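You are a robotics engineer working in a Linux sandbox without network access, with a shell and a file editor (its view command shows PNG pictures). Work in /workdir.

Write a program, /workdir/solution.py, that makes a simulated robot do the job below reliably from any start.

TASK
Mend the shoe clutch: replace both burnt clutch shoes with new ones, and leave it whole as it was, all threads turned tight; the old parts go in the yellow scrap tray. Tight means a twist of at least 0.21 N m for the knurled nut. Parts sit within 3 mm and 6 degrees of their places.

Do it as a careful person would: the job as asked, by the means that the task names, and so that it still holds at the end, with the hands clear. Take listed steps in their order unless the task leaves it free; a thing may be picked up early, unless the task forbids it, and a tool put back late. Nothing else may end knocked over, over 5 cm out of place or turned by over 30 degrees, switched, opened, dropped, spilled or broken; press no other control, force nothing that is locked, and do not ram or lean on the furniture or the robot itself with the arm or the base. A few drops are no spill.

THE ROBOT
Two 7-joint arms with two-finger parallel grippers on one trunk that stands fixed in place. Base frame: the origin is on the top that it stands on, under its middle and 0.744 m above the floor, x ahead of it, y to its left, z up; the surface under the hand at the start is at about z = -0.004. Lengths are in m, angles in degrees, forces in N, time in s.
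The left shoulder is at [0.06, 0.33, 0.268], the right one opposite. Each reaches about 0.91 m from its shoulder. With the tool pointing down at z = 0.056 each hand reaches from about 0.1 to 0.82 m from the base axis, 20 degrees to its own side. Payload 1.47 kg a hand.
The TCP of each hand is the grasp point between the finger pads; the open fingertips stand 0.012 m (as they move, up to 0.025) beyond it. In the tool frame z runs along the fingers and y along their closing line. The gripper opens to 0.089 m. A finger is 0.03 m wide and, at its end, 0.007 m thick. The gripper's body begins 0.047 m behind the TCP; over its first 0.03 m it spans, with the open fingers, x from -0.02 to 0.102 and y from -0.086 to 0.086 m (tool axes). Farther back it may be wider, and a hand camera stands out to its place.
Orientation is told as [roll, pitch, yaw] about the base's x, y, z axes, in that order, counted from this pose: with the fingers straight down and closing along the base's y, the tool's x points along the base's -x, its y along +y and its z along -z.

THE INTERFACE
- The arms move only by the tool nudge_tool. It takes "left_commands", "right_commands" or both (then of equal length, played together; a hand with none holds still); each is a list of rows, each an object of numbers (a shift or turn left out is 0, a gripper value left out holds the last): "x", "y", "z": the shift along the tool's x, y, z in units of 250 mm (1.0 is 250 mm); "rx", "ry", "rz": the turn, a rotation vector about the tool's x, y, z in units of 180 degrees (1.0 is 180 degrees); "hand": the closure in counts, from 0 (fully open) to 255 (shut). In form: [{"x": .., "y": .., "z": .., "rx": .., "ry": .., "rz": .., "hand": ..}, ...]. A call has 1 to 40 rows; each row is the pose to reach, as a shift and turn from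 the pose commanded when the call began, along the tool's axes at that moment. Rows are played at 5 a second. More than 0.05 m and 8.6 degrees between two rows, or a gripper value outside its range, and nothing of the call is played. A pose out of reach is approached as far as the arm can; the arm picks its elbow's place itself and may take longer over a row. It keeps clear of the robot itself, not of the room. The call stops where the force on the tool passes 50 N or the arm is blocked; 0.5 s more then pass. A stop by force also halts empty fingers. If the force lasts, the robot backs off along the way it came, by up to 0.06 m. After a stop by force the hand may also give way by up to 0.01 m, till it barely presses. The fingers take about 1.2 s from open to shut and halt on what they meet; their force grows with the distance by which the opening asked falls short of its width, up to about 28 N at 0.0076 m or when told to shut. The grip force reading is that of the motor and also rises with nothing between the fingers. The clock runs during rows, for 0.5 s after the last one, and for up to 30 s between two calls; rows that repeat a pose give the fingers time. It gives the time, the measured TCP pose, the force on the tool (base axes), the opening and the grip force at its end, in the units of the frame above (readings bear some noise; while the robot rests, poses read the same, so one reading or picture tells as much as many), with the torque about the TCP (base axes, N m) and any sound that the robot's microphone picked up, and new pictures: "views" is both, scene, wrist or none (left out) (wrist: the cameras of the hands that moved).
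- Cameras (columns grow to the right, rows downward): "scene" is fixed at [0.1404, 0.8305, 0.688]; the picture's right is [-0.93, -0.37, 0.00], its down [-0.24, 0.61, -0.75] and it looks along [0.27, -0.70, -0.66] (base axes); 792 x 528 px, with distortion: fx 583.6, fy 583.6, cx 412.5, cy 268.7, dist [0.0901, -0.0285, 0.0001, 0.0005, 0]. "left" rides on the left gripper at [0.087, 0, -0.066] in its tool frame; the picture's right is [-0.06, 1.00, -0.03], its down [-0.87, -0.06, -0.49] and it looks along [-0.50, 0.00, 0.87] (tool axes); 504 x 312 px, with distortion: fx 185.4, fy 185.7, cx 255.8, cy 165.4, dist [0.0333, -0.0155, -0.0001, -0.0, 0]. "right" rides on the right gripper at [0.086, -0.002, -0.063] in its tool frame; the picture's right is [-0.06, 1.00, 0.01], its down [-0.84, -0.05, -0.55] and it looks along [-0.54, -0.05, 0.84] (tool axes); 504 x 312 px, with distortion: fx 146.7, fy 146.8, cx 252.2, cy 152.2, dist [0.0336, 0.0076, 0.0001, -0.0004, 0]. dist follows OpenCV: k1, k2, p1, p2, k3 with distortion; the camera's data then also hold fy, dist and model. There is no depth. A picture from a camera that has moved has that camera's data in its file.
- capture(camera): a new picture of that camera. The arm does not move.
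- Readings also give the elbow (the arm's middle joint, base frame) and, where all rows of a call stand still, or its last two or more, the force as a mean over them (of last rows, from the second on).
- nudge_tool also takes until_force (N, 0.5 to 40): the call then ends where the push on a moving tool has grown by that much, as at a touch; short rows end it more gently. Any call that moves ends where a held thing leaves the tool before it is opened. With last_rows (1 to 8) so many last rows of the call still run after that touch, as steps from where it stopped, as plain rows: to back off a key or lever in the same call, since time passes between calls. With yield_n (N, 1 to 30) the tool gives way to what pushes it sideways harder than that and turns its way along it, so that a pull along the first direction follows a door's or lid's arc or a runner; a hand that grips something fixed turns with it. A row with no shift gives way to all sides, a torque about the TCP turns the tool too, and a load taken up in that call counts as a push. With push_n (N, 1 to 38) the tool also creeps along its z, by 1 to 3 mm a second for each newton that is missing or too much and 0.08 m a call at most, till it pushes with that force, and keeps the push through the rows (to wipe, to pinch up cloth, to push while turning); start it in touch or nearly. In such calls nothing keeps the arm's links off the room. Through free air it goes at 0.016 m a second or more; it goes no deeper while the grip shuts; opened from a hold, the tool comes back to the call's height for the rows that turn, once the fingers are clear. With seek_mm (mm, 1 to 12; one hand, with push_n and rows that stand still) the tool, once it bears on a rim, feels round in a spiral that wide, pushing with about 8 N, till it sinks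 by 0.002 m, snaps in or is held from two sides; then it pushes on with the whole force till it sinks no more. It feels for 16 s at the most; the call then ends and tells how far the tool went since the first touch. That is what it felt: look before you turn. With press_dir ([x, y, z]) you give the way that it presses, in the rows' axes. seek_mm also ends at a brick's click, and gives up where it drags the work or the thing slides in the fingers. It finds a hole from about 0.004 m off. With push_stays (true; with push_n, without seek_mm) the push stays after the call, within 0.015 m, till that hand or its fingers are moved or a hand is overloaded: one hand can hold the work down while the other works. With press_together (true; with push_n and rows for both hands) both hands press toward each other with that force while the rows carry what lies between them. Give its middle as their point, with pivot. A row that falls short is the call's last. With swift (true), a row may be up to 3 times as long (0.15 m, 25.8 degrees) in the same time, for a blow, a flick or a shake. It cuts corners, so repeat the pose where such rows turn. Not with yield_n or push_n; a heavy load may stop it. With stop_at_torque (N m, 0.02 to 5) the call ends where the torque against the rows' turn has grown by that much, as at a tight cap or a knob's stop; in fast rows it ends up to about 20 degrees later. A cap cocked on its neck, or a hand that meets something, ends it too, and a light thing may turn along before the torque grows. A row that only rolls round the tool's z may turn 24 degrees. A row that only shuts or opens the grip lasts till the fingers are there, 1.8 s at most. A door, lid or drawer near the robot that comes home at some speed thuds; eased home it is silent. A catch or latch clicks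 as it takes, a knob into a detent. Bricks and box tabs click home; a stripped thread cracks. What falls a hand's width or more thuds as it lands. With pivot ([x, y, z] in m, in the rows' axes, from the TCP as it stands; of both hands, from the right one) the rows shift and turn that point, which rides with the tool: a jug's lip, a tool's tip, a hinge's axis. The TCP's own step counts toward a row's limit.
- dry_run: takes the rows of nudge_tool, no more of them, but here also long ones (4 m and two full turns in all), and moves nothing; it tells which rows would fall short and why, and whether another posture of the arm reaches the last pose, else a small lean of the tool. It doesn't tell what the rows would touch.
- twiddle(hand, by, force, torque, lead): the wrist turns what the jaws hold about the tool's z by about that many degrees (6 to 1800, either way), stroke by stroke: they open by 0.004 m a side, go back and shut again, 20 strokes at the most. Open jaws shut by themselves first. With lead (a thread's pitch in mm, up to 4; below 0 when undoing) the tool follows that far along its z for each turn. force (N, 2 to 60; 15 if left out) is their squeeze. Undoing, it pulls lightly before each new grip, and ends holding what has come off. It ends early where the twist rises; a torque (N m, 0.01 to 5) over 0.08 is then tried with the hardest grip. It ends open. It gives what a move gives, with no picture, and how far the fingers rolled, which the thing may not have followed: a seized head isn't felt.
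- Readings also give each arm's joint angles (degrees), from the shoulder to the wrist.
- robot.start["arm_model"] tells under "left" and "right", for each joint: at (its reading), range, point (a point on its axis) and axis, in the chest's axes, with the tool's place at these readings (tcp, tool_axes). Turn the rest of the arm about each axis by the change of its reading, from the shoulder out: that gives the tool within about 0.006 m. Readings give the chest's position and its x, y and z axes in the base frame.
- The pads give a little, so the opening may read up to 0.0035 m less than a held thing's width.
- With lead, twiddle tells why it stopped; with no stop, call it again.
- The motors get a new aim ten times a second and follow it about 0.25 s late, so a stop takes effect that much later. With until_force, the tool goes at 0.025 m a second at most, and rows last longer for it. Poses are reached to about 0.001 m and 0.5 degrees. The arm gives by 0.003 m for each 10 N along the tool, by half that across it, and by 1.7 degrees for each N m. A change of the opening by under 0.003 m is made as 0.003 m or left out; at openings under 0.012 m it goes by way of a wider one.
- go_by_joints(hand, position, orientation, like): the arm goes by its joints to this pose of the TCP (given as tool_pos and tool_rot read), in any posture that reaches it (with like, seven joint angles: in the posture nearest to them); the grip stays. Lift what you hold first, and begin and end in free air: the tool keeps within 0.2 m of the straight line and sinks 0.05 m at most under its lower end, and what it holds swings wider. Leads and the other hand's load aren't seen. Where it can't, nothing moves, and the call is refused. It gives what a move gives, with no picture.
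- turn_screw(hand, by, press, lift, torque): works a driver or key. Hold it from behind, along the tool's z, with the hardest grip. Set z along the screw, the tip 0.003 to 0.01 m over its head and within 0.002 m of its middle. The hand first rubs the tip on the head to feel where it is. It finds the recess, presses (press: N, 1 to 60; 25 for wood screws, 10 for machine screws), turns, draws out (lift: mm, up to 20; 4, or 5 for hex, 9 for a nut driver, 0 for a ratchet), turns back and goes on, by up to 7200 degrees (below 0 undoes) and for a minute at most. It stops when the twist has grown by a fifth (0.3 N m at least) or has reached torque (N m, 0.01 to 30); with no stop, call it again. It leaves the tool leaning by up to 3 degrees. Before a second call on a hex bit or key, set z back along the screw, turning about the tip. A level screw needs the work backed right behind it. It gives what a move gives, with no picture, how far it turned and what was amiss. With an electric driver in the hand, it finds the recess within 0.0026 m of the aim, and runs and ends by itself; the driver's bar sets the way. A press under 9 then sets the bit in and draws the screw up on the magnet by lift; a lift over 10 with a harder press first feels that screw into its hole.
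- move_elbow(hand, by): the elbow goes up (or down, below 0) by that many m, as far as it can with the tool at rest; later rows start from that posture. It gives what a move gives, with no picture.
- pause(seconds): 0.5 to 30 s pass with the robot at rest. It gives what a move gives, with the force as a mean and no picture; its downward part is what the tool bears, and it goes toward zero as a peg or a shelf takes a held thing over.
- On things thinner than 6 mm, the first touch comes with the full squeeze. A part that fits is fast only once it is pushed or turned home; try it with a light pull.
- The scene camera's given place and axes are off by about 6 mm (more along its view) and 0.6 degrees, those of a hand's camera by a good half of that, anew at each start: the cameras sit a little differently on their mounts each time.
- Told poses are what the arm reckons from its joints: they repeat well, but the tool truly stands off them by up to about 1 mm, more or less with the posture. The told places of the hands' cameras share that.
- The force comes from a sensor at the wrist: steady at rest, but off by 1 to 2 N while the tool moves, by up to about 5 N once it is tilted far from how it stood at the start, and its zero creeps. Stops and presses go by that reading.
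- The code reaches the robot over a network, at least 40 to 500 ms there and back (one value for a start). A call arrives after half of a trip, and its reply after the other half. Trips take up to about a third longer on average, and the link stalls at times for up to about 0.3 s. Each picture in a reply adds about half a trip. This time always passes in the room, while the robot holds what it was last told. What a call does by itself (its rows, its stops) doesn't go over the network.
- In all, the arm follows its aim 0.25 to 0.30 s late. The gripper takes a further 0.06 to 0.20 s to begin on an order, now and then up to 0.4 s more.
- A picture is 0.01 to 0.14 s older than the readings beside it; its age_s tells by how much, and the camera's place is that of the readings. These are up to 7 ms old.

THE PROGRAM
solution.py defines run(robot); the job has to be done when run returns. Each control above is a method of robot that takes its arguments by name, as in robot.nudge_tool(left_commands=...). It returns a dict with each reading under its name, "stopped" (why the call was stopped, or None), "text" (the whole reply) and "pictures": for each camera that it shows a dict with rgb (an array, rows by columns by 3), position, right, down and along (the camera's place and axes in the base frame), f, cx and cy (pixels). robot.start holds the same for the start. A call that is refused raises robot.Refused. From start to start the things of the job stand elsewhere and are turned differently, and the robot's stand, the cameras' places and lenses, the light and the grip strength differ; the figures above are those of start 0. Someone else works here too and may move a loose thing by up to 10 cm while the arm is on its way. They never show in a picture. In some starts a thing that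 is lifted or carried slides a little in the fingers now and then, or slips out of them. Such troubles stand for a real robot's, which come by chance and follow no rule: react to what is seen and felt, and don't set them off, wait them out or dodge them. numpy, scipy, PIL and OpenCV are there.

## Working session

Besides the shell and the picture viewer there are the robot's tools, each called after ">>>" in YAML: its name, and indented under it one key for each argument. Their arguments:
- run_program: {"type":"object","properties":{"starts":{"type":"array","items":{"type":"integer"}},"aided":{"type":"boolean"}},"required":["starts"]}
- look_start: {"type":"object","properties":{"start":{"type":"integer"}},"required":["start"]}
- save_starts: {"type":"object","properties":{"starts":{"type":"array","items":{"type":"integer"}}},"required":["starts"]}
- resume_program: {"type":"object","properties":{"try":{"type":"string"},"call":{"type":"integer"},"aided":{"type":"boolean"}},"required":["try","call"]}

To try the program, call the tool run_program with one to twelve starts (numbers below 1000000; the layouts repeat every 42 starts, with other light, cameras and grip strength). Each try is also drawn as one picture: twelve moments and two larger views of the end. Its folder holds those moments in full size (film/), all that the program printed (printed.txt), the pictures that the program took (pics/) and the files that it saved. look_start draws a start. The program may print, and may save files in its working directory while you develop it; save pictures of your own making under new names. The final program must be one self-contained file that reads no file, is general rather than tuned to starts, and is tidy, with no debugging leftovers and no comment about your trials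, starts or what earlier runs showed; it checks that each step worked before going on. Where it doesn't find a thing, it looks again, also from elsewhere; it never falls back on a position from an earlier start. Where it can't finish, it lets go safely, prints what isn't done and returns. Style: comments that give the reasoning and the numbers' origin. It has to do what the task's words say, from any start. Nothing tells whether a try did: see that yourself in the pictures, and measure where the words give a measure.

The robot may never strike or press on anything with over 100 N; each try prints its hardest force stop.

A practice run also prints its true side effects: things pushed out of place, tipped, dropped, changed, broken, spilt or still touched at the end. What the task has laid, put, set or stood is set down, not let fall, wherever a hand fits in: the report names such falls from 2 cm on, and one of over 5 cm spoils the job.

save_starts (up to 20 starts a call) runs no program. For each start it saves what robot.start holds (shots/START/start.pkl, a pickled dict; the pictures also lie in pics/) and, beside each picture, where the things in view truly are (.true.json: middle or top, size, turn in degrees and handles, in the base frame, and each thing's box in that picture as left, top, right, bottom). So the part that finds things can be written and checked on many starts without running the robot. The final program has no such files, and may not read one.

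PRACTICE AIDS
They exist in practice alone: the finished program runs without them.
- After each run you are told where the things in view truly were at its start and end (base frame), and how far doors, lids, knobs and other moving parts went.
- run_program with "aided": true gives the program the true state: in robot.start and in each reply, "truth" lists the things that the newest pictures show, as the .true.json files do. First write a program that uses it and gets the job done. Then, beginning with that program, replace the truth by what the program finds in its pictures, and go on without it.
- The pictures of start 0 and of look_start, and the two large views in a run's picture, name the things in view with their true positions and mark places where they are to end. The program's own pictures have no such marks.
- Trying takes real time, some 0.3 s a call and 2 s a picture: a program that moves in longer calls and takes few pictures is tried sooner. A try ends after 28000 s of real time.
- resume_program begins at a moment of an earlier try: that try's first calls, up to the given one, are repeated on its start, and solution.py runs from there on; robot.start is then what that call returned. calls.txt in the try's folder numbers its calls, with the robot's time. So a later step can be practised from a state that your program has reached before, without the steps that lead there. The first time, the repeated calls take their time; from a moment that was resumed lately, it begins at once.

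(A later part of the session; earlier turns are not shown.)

```bash
cd /workdir && ls dev runs | head -150
```

```text
dev:
X.pkl
X2.pkl
a1.py
a10.py
a11.py
a12.py
a13.py
a14.py
a15.py
a16.py
a17.py
a2.py
a3.py
a4.py
a5.py
a6.py
a7.py
a8.py
a9.py
all.sh
build.sh
c.pkl
c0.pkl
c1.pkl
collect.py
crop.py
dd.py
dr.sh
drop.py
drop_old.py
e.py
e1.py
e10.py
e11.py
e12.py
e13.py
e14.py
e15.py
e16.py
e2.py
e3.py
e4.py
e5.py
e6.py
e7.py
e8.py
e9.py
ed.py
ends.py
geo.py
geo1.py
geo2.py
kin.py
kinsim.py
lay.pkl
lg.py
lib0.py
map.py
n.sh
o0.txt
o1.txt
odd.py
off.py
pv.py
rec.py
retry.py
rp.py
rp.txt
s1.png
s2.png
s26.pkl
s3.png
sheet.py
shoes.pkl
slips.py
src
src_025
src_027
src_028
src_029
src_030
src_031
src_032
src_033
sv.py
t.py
t0.txt
t1.txt
t2.py
t30.txt
t37.txt
t_all.txt
table.py
table.txt
table2.py
tables.pkl
tall.txt
tr.py
ts.pkl
x1.py
x2.py

runs:
002_start1
005_start0
006_start0
007_start0
008_start0
009_start0
010_start0
011_start33
012_start30
013_start1
013_start13
013_start23
013_start28
013_start4
013_start9
017_start0
017_start13
017_start23
017_start3
017_start30
017_start33
018_start33
019_start10
019_start13
019_start23
019_start3
019_start30
019_start33
020_start33
021_start1
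022_start1
023_start1
024_start0
024_start2
024_start3
024_start5
024_start6
024_start7
025_start10
025_start11
025_start12
025_start13
025_start14
025_start15
025_start16
```

```bash
cd /workdir && cat dev/src/60_job.py
```

```text
# ---------------------------------------------------------------------------------- job

TIGHT = 0.21  # N m, as asked
CLOSE = 150   # the height from which the clutch is looked at closely


class Repair(Handler):
    """The steps of the job."""

    def __init__(self, robot):
        super().__init__(robot)
        self.plate = self.hub = self.old_shoes = None
        self.burnt = []
        self.seats = {}  # where each part that was taken off belongs, in the frame of the base

    def seat_of(self, thing):
        return self.base.pose @ self.seats[thing]

    def note_seat(self, thing):
        self.seats[thing] = inv(self.base.pose) @ thing.pose

    def is_astray(self, shot, thing):
        """Whether a picture shows a part farther off its seat than the 3 mm and 6 degrees allowed."""
        seat = thing.pose = self.seat_of(thing)
        return self.track([shot], thing, fitted=True) and not alike(thing.pose, seat, 3, 5.5)

    def prepare(self):
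        """Find everything, and make sure of the reach before anything is taken apart."""
        self.survey()
        shoe = self.spares[0]
        if not self.holds(shoe, self.tray_slots(shoe), self.ways(GRIPS[NEW_SHOE])):
            raise Trouble("the tray is out of reach")
        turner = self.plan_strokes(self.nut.pose, -1)[0].arm
        for arm in (turner.other, turner):
            self.shots += self.look_round(self.base.pose, CLOSE, [arm])
        self.measure_clutch()
        self.note_seat(self.nut)
        # What the drum hides takes up room all the same; how it is turned will show later.
        self.hub = self.add("hub", HUB, self.base.pose, seated=True)
        self.old_shoes = self.add("shoes", SHOE_RING, self.base.pose, seated=True)
        self.plate = self.add("side plate", PLATE, raised(self.base.pose, PLATE_SEAT), seated=True)

    # The nut

    def plan_strokes(self, pose, way):
        """The hold from which the nut can be turned farthest that way, and that stroke.

        A stroke only rolls the last joint, so the arm stays put and the hand sweeps round.
        """
        plans, last = [], both_ways(150, 5)
        for arm in self.arms:
            for hold in self.holds(self.nut, [pose], [(arm, grip) for grip in GRIPS[NUT]])[:2]:
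                rolls = (last - hold.postures[-1][6]) * arm.signs[6]
                tools = np.array([hold.grip.tool @ frame(yaw=roll) for roll in rolls])
                room = self.room(arm, hold.grip.opening, without=self.stack())
                free = np.min([room.around_hand(at @ tools)
                               for at in (pose, self.over(pose, hold.grip))], axis=(0, 2))
                for i, j in itertools.permutations(range(len(last)), 2):
                    stroke, air = way * (rolls[j] - rolls[i]), free[min(i, j):max(i, j) + 1].min()
                    if 30 < stroke < 176 and air > 3:
                        cost = hold.cost - stroke + 0.1 * abs(last[i] + last[j]) + 4 * max(12 - air, 0)
                        plans.append((cost, arm, hold.grip._replace(tool=tools[i]), way * stroke))
        for _, arm, grip, stroke in sorted(plans, key=lambda plan: plan[0]):
            hold = self.hold(arm, grip, self.nut, pose)
            if hold:
                return hold, stroke
        raise Trouble("no hand has room to turn the nut")

    def grip_nut(self, way):
        for _ in range(3):
            hold, stroke = self.plan_strokes(self.nut.pose, way)
            if self.reach(hold, self.nut):
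                return hold, stroke
        raise Trouble("the nut cannot be gripped")

    def regrip_nut(self, hold, turned, free_force):
        """Let go, roll back to the stroke's start, and grip the nut at its new height."""
        arm = hold.arm
        over_seat = self.nut.pose[2, 3] - self.seat_of(self.nut)[2, 3]
        self.nut.pose = raised(self.nut.pose, -min(PITCH * turned / 360, over_seat))
        arm.jaws(hold.grip.opening)
        arm.roll(-turned, (self.nut.pose @ hold.grip.tool - arm.aim)[2, 3])
        if not self.shut(hold):
            raise Trouble("the jaws have missed the nut")
        arm.give_way(free_force)

    def undo_nut(self):
        """Turn the nut back under a light pull, which lets off when the thread does."""
        hold, stroke = self.grip_nut(-1)
        arm, free_force = hold.arm, hold.arm.force
        for _ in range(int(12 * 360 / -stroke)):  # the nut is only 10 pitches high
            arm.roll(stroke, 2 - PITCH * stroke / 360)  # 2 mm make a pull of 6 N
            if free_force[2] - arm.force[2] < 2.5 and not arm.feel(raised(arm.aim, 6), TOUCH):
                break
            self.regrip_nut(hold, stroke, free_force)
        else:
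            raise Trouble("the nut does not come off")
        if not self.deliver(hold, self.nut, lambda: self.free_spots(self.nut)):
            self.move(self.nut, lambda: self.free_spots(self.nut))

    def run_nut_down(self, hold, stroke, free_force):
        """Turn the nut on under a light push till it stops; tells whether that is on its seat."""
        arm, left = hold.arm, THREAD / PITCH * 360
        for _ in range(int(2 * left / stroke)):
            before = heading(arm.tool)
            arm.roll(stroke, -1 - PITCH * stroke / 360, step=22 if left > stroke + 270 else 6,
                     stop_at_torque=0.1)
            stopped, turned = arm.stopped, wrap(before - heading(arm.tool) - 90) + 90
            left -= turned
            self.regrip_nut(hold, turned, free_force)
            if stopped:
                return left < 540  # where the thread catches varies by up to a turn
        raise Trouble("the nut does not catch its thread")

    def do_up_nut(self):
        def thread_start():
            return [self.seat_of(self.nut) @ frame(z=THREAD, yaw=yaw) for yaw in range(0, 360, 30)]

        for retry in range(3):
            if retry:  # the nut has jammed on its way or dragged the drum round: start both anew
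                self.undo_nut()
                self.put_back(self.drum)
            self.move(self.nut, thread_start)
            hold, stroke = self.grip_nut(1)
            free_force, free_twist = hold.arm.force, hold.arm.twist
            down = self.run_nut_down(hold, stroke, free_force)
            twist = down and self.tighten(hold, stroke, free_force, free_twist)
            self.let_go(hold)
            shot = self.look(hold.arm)
            if down and not any(self.is_astray(shot, thing) for thing in (self.drum, self.nut)):
                break
        else:
            raise Trouble("the nut and the drum do not go into their places")
        if twist < TIGHT + 0.03:  # twice the reading's noise
            raise Trouble(f"the nut took only {twist:.2f} N m")
        print(f"The nut took {twist:.2f} N m.")

    def tighten(self, hold, stroke, free_force, free_twist):
        """Turn on in small steps, reading the twist at rest; tells the greatest one.

        The pads slip at 0.1 to 0.4 N m, by how they meet the knurl, so it takes a good bite.
        """
        arm, steps, twist = hold.arm, int(min(stroke, 60) / 3), 0
        for _ in range(4):
            for _ in range(steps):
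                arm.roll(3, 0)
                twist = max(twist, arm.twist - free_twist)
                if twist > 1.6 * TIGHT:
                    break
            if twist > 1.3 * TIGHT:
                break
            self.regrip_nut(hold, 3 * steps, free_force)
        return twist

    # The stack

    def park(self, thing):
        self.note_seat(thing)
        self.move(thing, lambda: self.free_spots(thing))

    def put_back(self, thing):
        self.move(thing, lambda: [self.seat_of(thing)])

    def find_plate(self):
        """The plate's three holes also tell how the hub's pins stand."""
        shots = self.look_round(self.base.pose, CLOSE)
        others = self.besides(self.plate, self.hub)
        pose = sweep(shots, PLATE, self.plate.pose, others, [0], [0], range(0, 120, 2))
        score, pose = rank(shots, PLATE, [pose], others)[0]
        if score < SURE:
            raise Trouble("the side plate is not to be seen")
        self.hub.pose = frame(*self.base.pose[:3, 3], heading(pose))
        self.plate.pose = raised(self.hub.pose, PLATE_SEAT)
        self.realign(shots)

    def find_burnt_shoes(self):
        """The burnt shoes are the two that look much darker than the third."""
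        shots = self.look_round(self.base.pose, CLOSE)
        self.things.remove(self.old_shoes)
        poses = [self.hub.pose @ frame(*polar(SHOE_MIDDLE, slot, HUB_TOP), slot) for slot in SLOTS]
        top = np.vstack([arc(radius, 20, -25, 18, (-SHOE_MIDDLE, 0, 0)) for radius in (34, 42)])

        def brightness(pose):
            colours = [shot.colour(apply(pose, top[:, :3]), self.things) for shot in shots]
            return np.mean([colour for colour in colours if colour is not None])

        poses.sort(key=brightness)
        if not brightness(poses[2]) - brightness(poses[1]) > 0.2:
            raise Trouble("there is no telling which shoes are burnt")
        self.burnt = [self.add("burnt shoe", BURNT_SHOE, pose, seated=True) for pose in poses[:2]]
        self.add("good shoe", NEW_SHOE, poses[2], seated=True)
        self.realign(shots)
        for shoe in self.burnt:
            self.note_seat(shoe)

    def tray_slots(self, shoe):
        """Two shoes lie side by side along the tray, where the open fingers clear its rim.

        Close to a shoulder the hand has to lean, so there a shoe is set down on its edge.
        """
        slots = [self.tray.pose @ frame(0, y, TRAY_FLOOR + ON_EDGE * abs(lean), yaw, lean)
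                 for y in (24, -24) for yaw in (90, -90) for lean in (0, 8, -8)]
        return [slot for slot in slots if all(
            other is shoe or other.distance(apply(slot, shoe.shape.edges[:, :3])).min() > 2
            for other in self.burnt)]

    def scrap_burnt_shoes(self):
        for shoe in itertools.filterfalse(self.in_tray, self.burnt):
            try:
                self.move(shoe, functools.partial(self.tray_slots, shoe))
            except Trouble:
                if not self.in_tray(shoe):  # one that has slid out of the fingers' reach may stay
                    raise

    def fit_new_shoes(self):
        def empty_seats():
            seats = [self.seat_of(old) for old in self.burnt]
            return [seat for seat in seats
                    if all(apart(seat, other.pose) > 20 for other in self.spares if other is not shoe)]

        for shoe in self.spares:
            self.move(shoe, empty_seats)

    def check_tray(self):
        """Look once more at the burnt shoes, since someone else works here too."""
        for shot in self.look_round(self.tray.pose, 200):
            self.take_stock(shot)
        self.scrap_burnt_shoes()

    def clear_hands(self):
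        """Set down on the spot whatever is still held, and draw the hands up from the work."""
        for arm in self.arms:
            if arm.held:
                drop, arm.held = arm.held.pose[2, 3] - self.level + 4, None
                arm.feel(raised(arm.aim, -drop), TOUCH, slow=10)
            arm.jaws(arm.gap + 10)
            arm.rise(self.level + 180, 2 * TOUCH)

    def steps(self):
        return [("find the parts", self.prepare),
                ("undo the nut", self.undo_nut),
                ("take off the drum", lambda: self.park(self.drum)),
                ("find the side plate", self.find_plate),
                ("take off the side plate", lambda: self.park(self.plate)),
                ("find the burnt shoes", self.find_burnt_shoes),
                ("lay the burnt shoes in the tray", self.scrap_burnt_shoes),
                ("fit the new shoes", self.fit_new_shoes),
                ("put back the side plate", lambda: self.put_back(self.plate)),
                ("put back the drum", lambda: self.put_back(self.drum)),
                ("tighten the nut", self.do_up_nut),
                ("check the tray", self.check_tray)]


def run(robot):
    repair = Repair(robot)
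    steps = repair.steps()
    try:
        while steps:
            steps[0][1]()
            del steps[0]
        print("The clutch is mended.")
    except (Trouble, robot.Refused) as trouble:
        print(f"Stopped: {trouble}. Not done: {', '.join(name for name, _ in steps)}.")
    repair.clear_hands()
```

```bash
cd /workdir && cat dev/src/50_handling.py
```

```text
# ----------------------------------------------------------------------------- handling

# A way to hold a part: the tool's pose in the part's frame, the width between the pads, the
# opening on the way to it, and what it costs against the best grip.
Grip = namedtuple("Grip", "tool width opening cost")
# An arm with a grip on a part at some pose, and its postures over that pose and at it.
Hold = namedtuple("Hold", "cost arm grip pose postures")


def followed_by(pick, put):
    """A hold with the next one's postures added, so that the other arm makes room just once."""
    return pick._replace(postures=np.vstack([pick.postures, put.postures]))


def grip_across(width, tips, yaw, x=0.0, lean=0, cost=0, along=0):
    """The grip whose fingertips stand so high over the part's foot; leaning, their corners.

    along moves it round a shoe's ring by that angle.
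    """
    tips += 15 * abs(np.sin(np.radians(lean)))
    tool = frame(SHOE_MIDDLE + x, 0, tips, yaw, lean) @ frame(z=fingertips(width)) @ DOWN
    return Grip(frame(-SHOE_MIDDLE, yaw=along) @ tool, width, min(width + 12, 86), cost)


def when_lying(lie, grips):
    """The grips that take a part lying that way from the same sides as these take a flat one."""
    return [grip._replace(tool=inv(lie) @ grip.tool) for grip in grips]


def boss_grips(shape, leans):
    """Nut, drum and plate are held round their bosses; by the pads' corners if the hand leans."""
    width, tips = {NUT: (30, 2.3), DRUM: (32, 35.9), PLATE: (34, 5.2)}[shape]
    grips = [grip_across(width, tips, 0, -lean / 3.5, lean, 2 * abs(lean)) for lean in leans]
    return [grip for yaw in range(0, 360, 15) for grip in when_lying(frame(yaw=-yaw), grips)]


GRIPS = {shape: boss_grips(shape, [0]) for shape in (NUT, DRUM, PLATE)}
# On the hub a shoe can only be held by the outer corners of its ends, with the fingers a little
# outward so that they miss its neighbours; a lean keeps the wrist off a shoulder close by.
GRIPS[NEW_SHOE] = GRIPS[BURNT_SHOE] = [
    grip_across(77, tips, yaw, x, lean * side, cost) for yaw, side in ((0, 1), (180, -1))
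    for tips, x, lean, cost in ((4, 2.5, 0, 0), (3, 2.5, 7, 30), (4, 4, -7, 40),
                                (2.5, 1, 16, 80), (2.5, 0, 27, 130), (2.5, -2.5, 38, 200))]
# The camera lets the hand lean by 27 degrees one way; with 63 the other way, that turns a shoe
# from upside down onto its back.
TURNING = when_lying(UPSIDE_DOWN, [grip_across(77, 2, 0, -3, -27)])


def side_grips(lie):
    """A shoe on its side is held by its ends, or by its faces high enough to topple it."""
    return when_lying(lie, [grip_across(width, tips, yaw + half, 0, lean, abs(lean) + 8 * tips)
                            for lean in (0, 12, -12, 24, -24, 36, -36)
                            for width, tips, yaw in ((77, 4, 0), (20, 18, 90)) for half in (0, 180)])


def topplings(shape):
    """Stood on an edge of its foot, a shoe topples onto that foot from 62 degrees down."""
    return [frame(x, pitch=50 * np.sign(x)) @ frame(-x) for x in np.percentile(shape.edges[:, 0], [0, 100])]


def fetching_grips(shape):
    """All grips that will do to fetch a part out of a tight spot, however it lies.

    They take a shoe by its ends, across its ring or by its faces: leaning, or so shallow that
    the tips stay over the clutch's base.
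    """
    if shape not in SHOES:
        return boss_grips(shape, both_ways(36, 12))
    ring = 33 if shape is NEW_SHOE else 30
    places = [(77, 0, -2, 0), (77, 0, -11, 0)] + [(ring, 90, ring / 2 - 14, a) for a in both_ways(24, 12)]
    slants = [(3, lean) for lean in both_ways(36, 9)] + [(13, lean) for lean in both_ways(8, 8)]
    flat = list(GRIPS[shape])
    for (width, yaw, x, along), half, (tips, lean) in itertools.product(places, (0, 180), slants):
        cost = 8 * tips + abs(along) + abs(lean) * (2 if width > ring else 12)  # the ring may swing
        grip = grip_across(width, tips, yaw + half, x, lean, cost, along)
        flat.append(grip._replace(opening=width + 6))
    return flat + when_lying(UPSIDE_DOWN, flat) + TURNING + side_grips(ON_ENDS) + side_grips(ON_BACK)


TOUCH = 5        # a push that is surely one: the force reading is off by up to 2 N on the move
ON_EDGE = 1 / 3  # mm that a shoe's middle rises for each degree that it leans on its edge


class Handler(Bench):
    """Takes parts and sets them down, checking each step."""

    def __init__(self, robot):
        super().__init__(robot)
        self.failed = []  # the holds that have not worked in the present move

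    def at_clutch(self, pose):
        return apart(pose, self.base.pose) < 60

    def in_tray(self, thing):
        x, y, z = (inv(self.tray.pose) @ thing.pose)[:3, 3]
        return abs(x) < 63 and abs(y) < 48 and z < TRAY_RIM

    def over(self, pose, grip):
        """The pose from which a part is lowered: clear of the shaft, or of a parked drum.

        The way down runs in the plane of the pads, which leans if the part does.
        """
        height = self.level + (SHAFT_TOP + 16 if self.at_clutch(pose) else 62)
        across = (pose @ grip.tool)[:3, 1]
        return frame(*([0, 0, 1] - across[2] * across) * max(height - pose[2, 3], 21)) @ pose

    # Planning

    def hold(self, arm, grip, thing, pose):
        """How an arm can bring a thing to a pose or take it from there, or None."""
        tools = [self.over(pose, grip) @ grip.tool, pose @ grip.tool]
        failures = sum(old.arm is arm and alike(old.pose @ old.grip.tool, tools[1], 50, 60)
                       for old in self.failed)
        if norm(pose[:3, 3] - arm.shoulder) > 900 or tilt(tools[1]) < 110 or failures > 1:
            return None
        load = None if pose is thing.pose else (thing.shape, inv(grip.tool))
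        cost = grip.cost + 6 * abs(wrap(tilt(pose), 90)) + 200 * failures
        choice = self.room(arm, grip.opening, load, [thing]).choose([(cost, tools)], arm.joints)
        return choice and Hold(choice.cost, arm, grip, pose, choice.postures)

    def holds(self, thing, poses, ways, enough=48):
        """Holds of a thing at the first of these poses in these ways (arm, grip), best first."""
        holds = (self.hold(arm, grip, thing, pose) for pose in poses for arm, grip in ways)
        return sorted(itertools.islice(filter(None, holds), enough), key=lambda hold: hold.cost)

    def ways(self, grips):
        return list(itertools.product(self.arms, grips))

    def free_spots(self, thing, lie=FLAT):
        """Poses on the bare bench that leave room for the fingers round each shoe.

        The bench is crowded, so snug spots come first: they keep the wide ones for other parts.
        """
        grid = np.array([(x, y, 0) for x in both_ways(260, 20) for y in both_ways(260, 20)])
        spots, air = apply(self.base.pose, grid), np.inf
        for other in [*self.besides(thing), MAST, *(arm.column for arm in self.arms)]:
            wide = other.shape in SHOES or other is self.clutter
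            for z in (5, 50, 110):
                air = np.minimum(air, other.distance(spots + [0, 0, z]) - (32 if wide else 12))
        air -= max(thing.shape.radius, 40)  # the open fingers need that much round the nut
        for old in self.failed:
            air[norm(spots - old.pose[:3, 3], axis=1) < 45] = 0
        order = np.argsort(air + 0.1 * norm(grid, axis=1))
        return [frame(*spots[i], yaw + 20 * (i % 3)) @ lie for i in order if air[i] > 0
                for yaw in range(0, 360, 60)]

    def plan(self, thing, targets):
        """The hold by which to take a thing so that the same hand can bring it to a target."""
        best, least = None, np.inf
        picks = self.holds(thing, [thing.pose], self.ways(GRIPS[thing.shape]))
        for count, pick in enumerate(picks):
            if pick.cost >= least or (best and count * len(targets) > 200):
                break
            puts = self.holds(thing, targets, [(pick.arm, pick.grip)])
            if puts and pick.cost + puts[0].cost < least:
                best, least = followed_by(pick, puts[0]), pick.cost + puts[0].cost
        return best

    def plan_relay(self, thing, targets):
        """For a thing that no hand can bring all the way: a hold, and the spots to leave it at.

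        From those spots it can be taken to a target or, if it lies wrongly, be turned onward.
        """
        shape = thing.shape
        puts = self.holds(thing, targets, self.ways(GRIPS[shape]))
        stages = [(FLAT, [(put.arm, put.grip) for put in puts[:2]])]
        if shape in SHOES and tilt(thing.pose) > 45:
            stages[:0] = [(lie, self.ways(when_lying(lie, GRIPS[shape][:1]))) for lie in topplings(shape)]
            stages += [(lie, self.ways(side_grips(lie)[:1])) for lie in (ON_BACK, ON_ENDS)]
            stages += [(UPSIDE_DOWN, self.ways(TURNING))]

        def spots(lie, onward):
            return [hold.pose for hold in self.holds(thing, self.free_spots(thing, lie), onward, 500)]

        def stays_over_bench(grip, lie):
            balls = hand_balls(grip.opening)
            return (apply(lie @ grip.tool, balls[:, :3])[:, 2] > balls[:, 3]).all()

        grips = GRIPS[shape] if thing.seated else fetching_grips(shape)
        picks = self.holds(thing, [thing.pose], self.ways(grips), None)
        for lie, onward in stages:
            usable = [pick for pick in picks if stays_over_bench(pick.grip, lie)]
            handy = usable and spots(lie, onward)
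            for pick in usable:
                for put in self.holds(thing, handy, [(pick.arm, pick.grip)]):
                    return followed_by(pick, put), functools.partial(spots, lie, onward)
        return None, None

    # Taking

    def move(self, thing, targets, waiting=()):
        """Bring a thing to one of the poses that targets() lists, trying again where need be."""
        for _ in range(16):
            pick, goal = self.plan(thing, targets()), targets
            if not pick:
                pick, goal = self.plan_relay(thing, targets())
            if not pick:
                self.make_room(thing, waiting)
            elif self.reach(pick, thing) and self.deliver(pick, thing, goal) and goal is targets:
                self.failed, self.sought = [], []
                return
        raise Trouble(f"the {thing.name} could not be moved")

    def make_room(self, thing, waiting):
        """Move the nearest part away from a thing, unless that part is waiting for room itself."""
        parts = [part for part in self.loose(thing, self.tray, *waiting) if not self.in_tray(part)]
        part = min(parts, key=lambda part: apart(part.pose, thing.pose), default=None)
        if not part or apart(part.pose, thing.pose) > 150:
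            raise Trouble(f"no hand has room to move the {thing.name}")
        self.move(part, lambda: [spot for spot in self.free_spots(part) if apart(spot, thing.pose) > 160],
                  [*waiting, thing])

    def deliver(self, hold, thing, targets):
        """Take a gripped thing to a target, or else set it aside; tells whether it got there."""
        arm = hold.arm
        try:
            if self.lift(hold, thing) and self.put(hold, targets):
                return True
            if arm.held:
                self.put(hold, lambda: self.free_spots(thing), anyhow=True)
        except Slip as slip:
            print(f"Note: {slip}; looking for it.")
            arm.jaws(hold.grip.opening)
            arm.rise(self.level + 190, 2 * TOUCH)  # clear even of a drum on top of the shaft
            thing.pose = frame(*thing.pose[:2, 3], self.level, heading(thing.pose))
            self.recover(thing)
        if arm.held:
            raise Trouble(f"there is no place for the {thing.name}")
        return False

    def recover(self, thing):
        thing.seated = False
        if not self.find_again(thing):
            raise Trouble(f"the {thing.name} is not to be seen")

    def reach(self, hold, thing):
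        """Look at a thing from just over it and shut the jaws on it; tells whether they hold it."""
        arm, grip = hold.arm, hold.grip
        if abs(arm.gap - grip.opening) > 3:
            arm.jaws(grip.opening)
        if not self.travel(arm, hold.postures):
            self.failed.append(hold)
            return False
        shot = self.look(arm)
        if thing.seated:
            self.realign([shot])
        elif not self.track([shot], thing) and thing not in self.sought:
            self.recover(thing)
            return False
        if self.take_stock(shot, thing) or not alike(hold.pose, thing.pose, 6, 8):
            return False
        arm.glide(self.over(thing.pose, grip) @ grip.tool)
        free_force, top = arm.force, arm.aim
        if not arm.feel(thing.pose @ grip.tool, TOUCH, slow=6) and self.shut(hold):
            thing.pose = frame(*arm.give_way(free_force)) @ thing.pose
            return True
        self.failed.append(hold)
        arm.jaws(grip.opening)
        arm.feel(top, 2 * TOUCH)
        if not thing.seated:
            self.recover(thing)
        return False

    @staticmethod
    def shut(hold):
        """Shut the jaws; tells whether they met the grip's width, less what the pads give.

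        From 8 mm under the width they press with full force. A shoe's slanted ends get less, or
        the jaws would shoot it out if it slipped.
        """
        arm, width = hold.arm, hold.grip.width
        arm.jaws(width - (5 if width > 70 else 10))
        return abs(arm.gap - width) < 3.5

    def lift(self, hold, thing):
        """Draw a gripped thing straight up; what sits tight gets a firmer pull, step by step."""
        arm = hold.arm
        arm.carry(thing, inv(hold.grip.tool))
        top = self.over(thing.pose, hold.grip) @ hold.grip.tool
        for force in (12, 20, 32):
            if not arm.feel(top, force):
                return True
        self.let_go(hold)
        return False

    def let_go(self, hold):
        """Open the jaws and rise till they are clear."""
        arm, grip = hold.arm, hold.grip
        arm.held = None
        arm.jaws(grip.opening)
        arm.feel(self.over(arm.tool @ inv(grip.tool), grip) @ grip.tool, 2 * TOUCH)

    # Setting down

    def measure_in_hand(self, shot):
        """See how the held thing sits in the fingers now: it may have sunk, swung or turned."""
        arm, thing = shot.arm, shot.arm.held

        def place(values):
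            return arm.tool @ change(values[:6]) @ arm.in_hand @ np.diag([1 + values[6]] * 3 + [1])

        others = self.besides(thing)
        views = [View(shot, thing.shape, place, others)]
        shifts, turns = both_ways(4.5, 1.5), both_ways(8, 4) if thing.shape.period > 20 else [0]
        first = scan(views, shifts, [0], shifts, [0], both_ways(12, 3), turns, [0])
        # Edges seem up to 0.3 mm off. A seventh unknown, the size, keeps that from passing as depth.
        spread = GRIPPED + (0.3 / thing.shape.radius,)
        fits = [fit(views, spread, (2.5, 1.5, 1.5), guess) for guess in (0, first)]
        score, values = max(((evidence([shot], thing.shape, place(values), others), values)
                             for values in fits), key=lambda pair: pair[0])
        if score > SURE:
            arm.carry(thing, change(values[:6]) @ arm.in_hand)

    def bring(self, hold, targets):
        """Carry the held thing till it hangs true over the best target; tells that hold, or None."""
        arm, thing = hold.arm, hold.arm.held
        for _ in range(8):
            puts = self.holds(thing, targets(), [(arm, hold.grip)])
            if not puts:
                break
            if not self.travel(arm, puts[0].postures):
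                self.failed.append(puts[0])
                continue
            target = puts[0].pose
            on_base = inv(self.base.pose) @ target
            for _ in range(3):
                shot = self.look(arm)
                self.measure_in_hand(shot)
                if self.at_clutch(target):
                    self.realign([shot])
                    target = self.base.pose @ on_base
                elif self.take_stock(shot):
                    break
                settled = alike(thing.pose, self.over(target, hold.grip), 2, 2)
                arm.glide(self.over(target, hold.grip) @ inv(arm.in_hand))
                if settled:
                    return puts[0]._replace(pose=target)
        return None

    def lower(self, arm, target):
        """Lower the held thing till it bears; tells whether that is at the target's height.

        On the clutch it meets the pins or the shaft in its last 30 mm, and where it is caught
        on one of them it stands at least 4 mm too high.
        """
        def down_by(depth):
            return raised(arm.aim, arm.tool[2, 3] - arm.aim[2, 3] - depth)

        def sinks_home():
            arm.feel(down_by(arm.held.pose[2, 3] - target[2, 3] + 4), TOUCH, slow=34)
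            return arm.held.pose[2, 3] - target[2, 3] < 2.7

        if not self.at_clutch(target):
            arm.feel(raised(target, -4) @ inv(arm.in_hand), TOUCH, slow=10)
            return arm.held.pose[2, 3] - target[2, 3] < 5
        free_force, height = arm.force, np.inf
        for _ in range(5):
            if sinks_home():
                return True
            if height - arm.tool[2, 3] > 1.5:  # a new rim: under a push its chamfer shows the way
                height = arm.tool[2, 3]
                arm.glide(down_by(3))
                arm.give_way(free_force)
            else:
                arm.seek()
        return sinks_home()

    def put(self, hold, targets, anyhow=False):
        """Set the held thing down on a target; tells whether it is then seen to lie there.

        With anyhow it is let go at the last try wherever it bears: it may hang askew.
        """
        arm, thing = hold.arm, hold.arm.held
        for last in (False, False, anyhow):
            put = self.bring(hold, targets)
            if not put:
                break
            target, top, seat = put.pose, arm.aim, self.at_clutch(put.pose)
            if self.lower(arm, target) or last:
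                self.let_go(hold)
                lean = tilt(target)  # from a small one it settles on the spot; else it topples or stays
                thing.pose = target if lean > 20 else raised(levelled(target), -ON_EDGE * lean)
                if 20 < lean < 70 or not self.track([self.look(arm)], thing, seat):
                    self.recover(thing)
                thing.seated = seat and alike(thing.pose, target, 2.5, 4)
                return thing.seated if seat else apart(thing.pose, target) < 12
            arm.rise(top[2, 3], 4 * TOUCH)
            if not seat:  # something may have been moved there
                self.failed.append(put)
                for shot in self.look_round(target, 260):
                    self.take_stock(shot)
        return False
```

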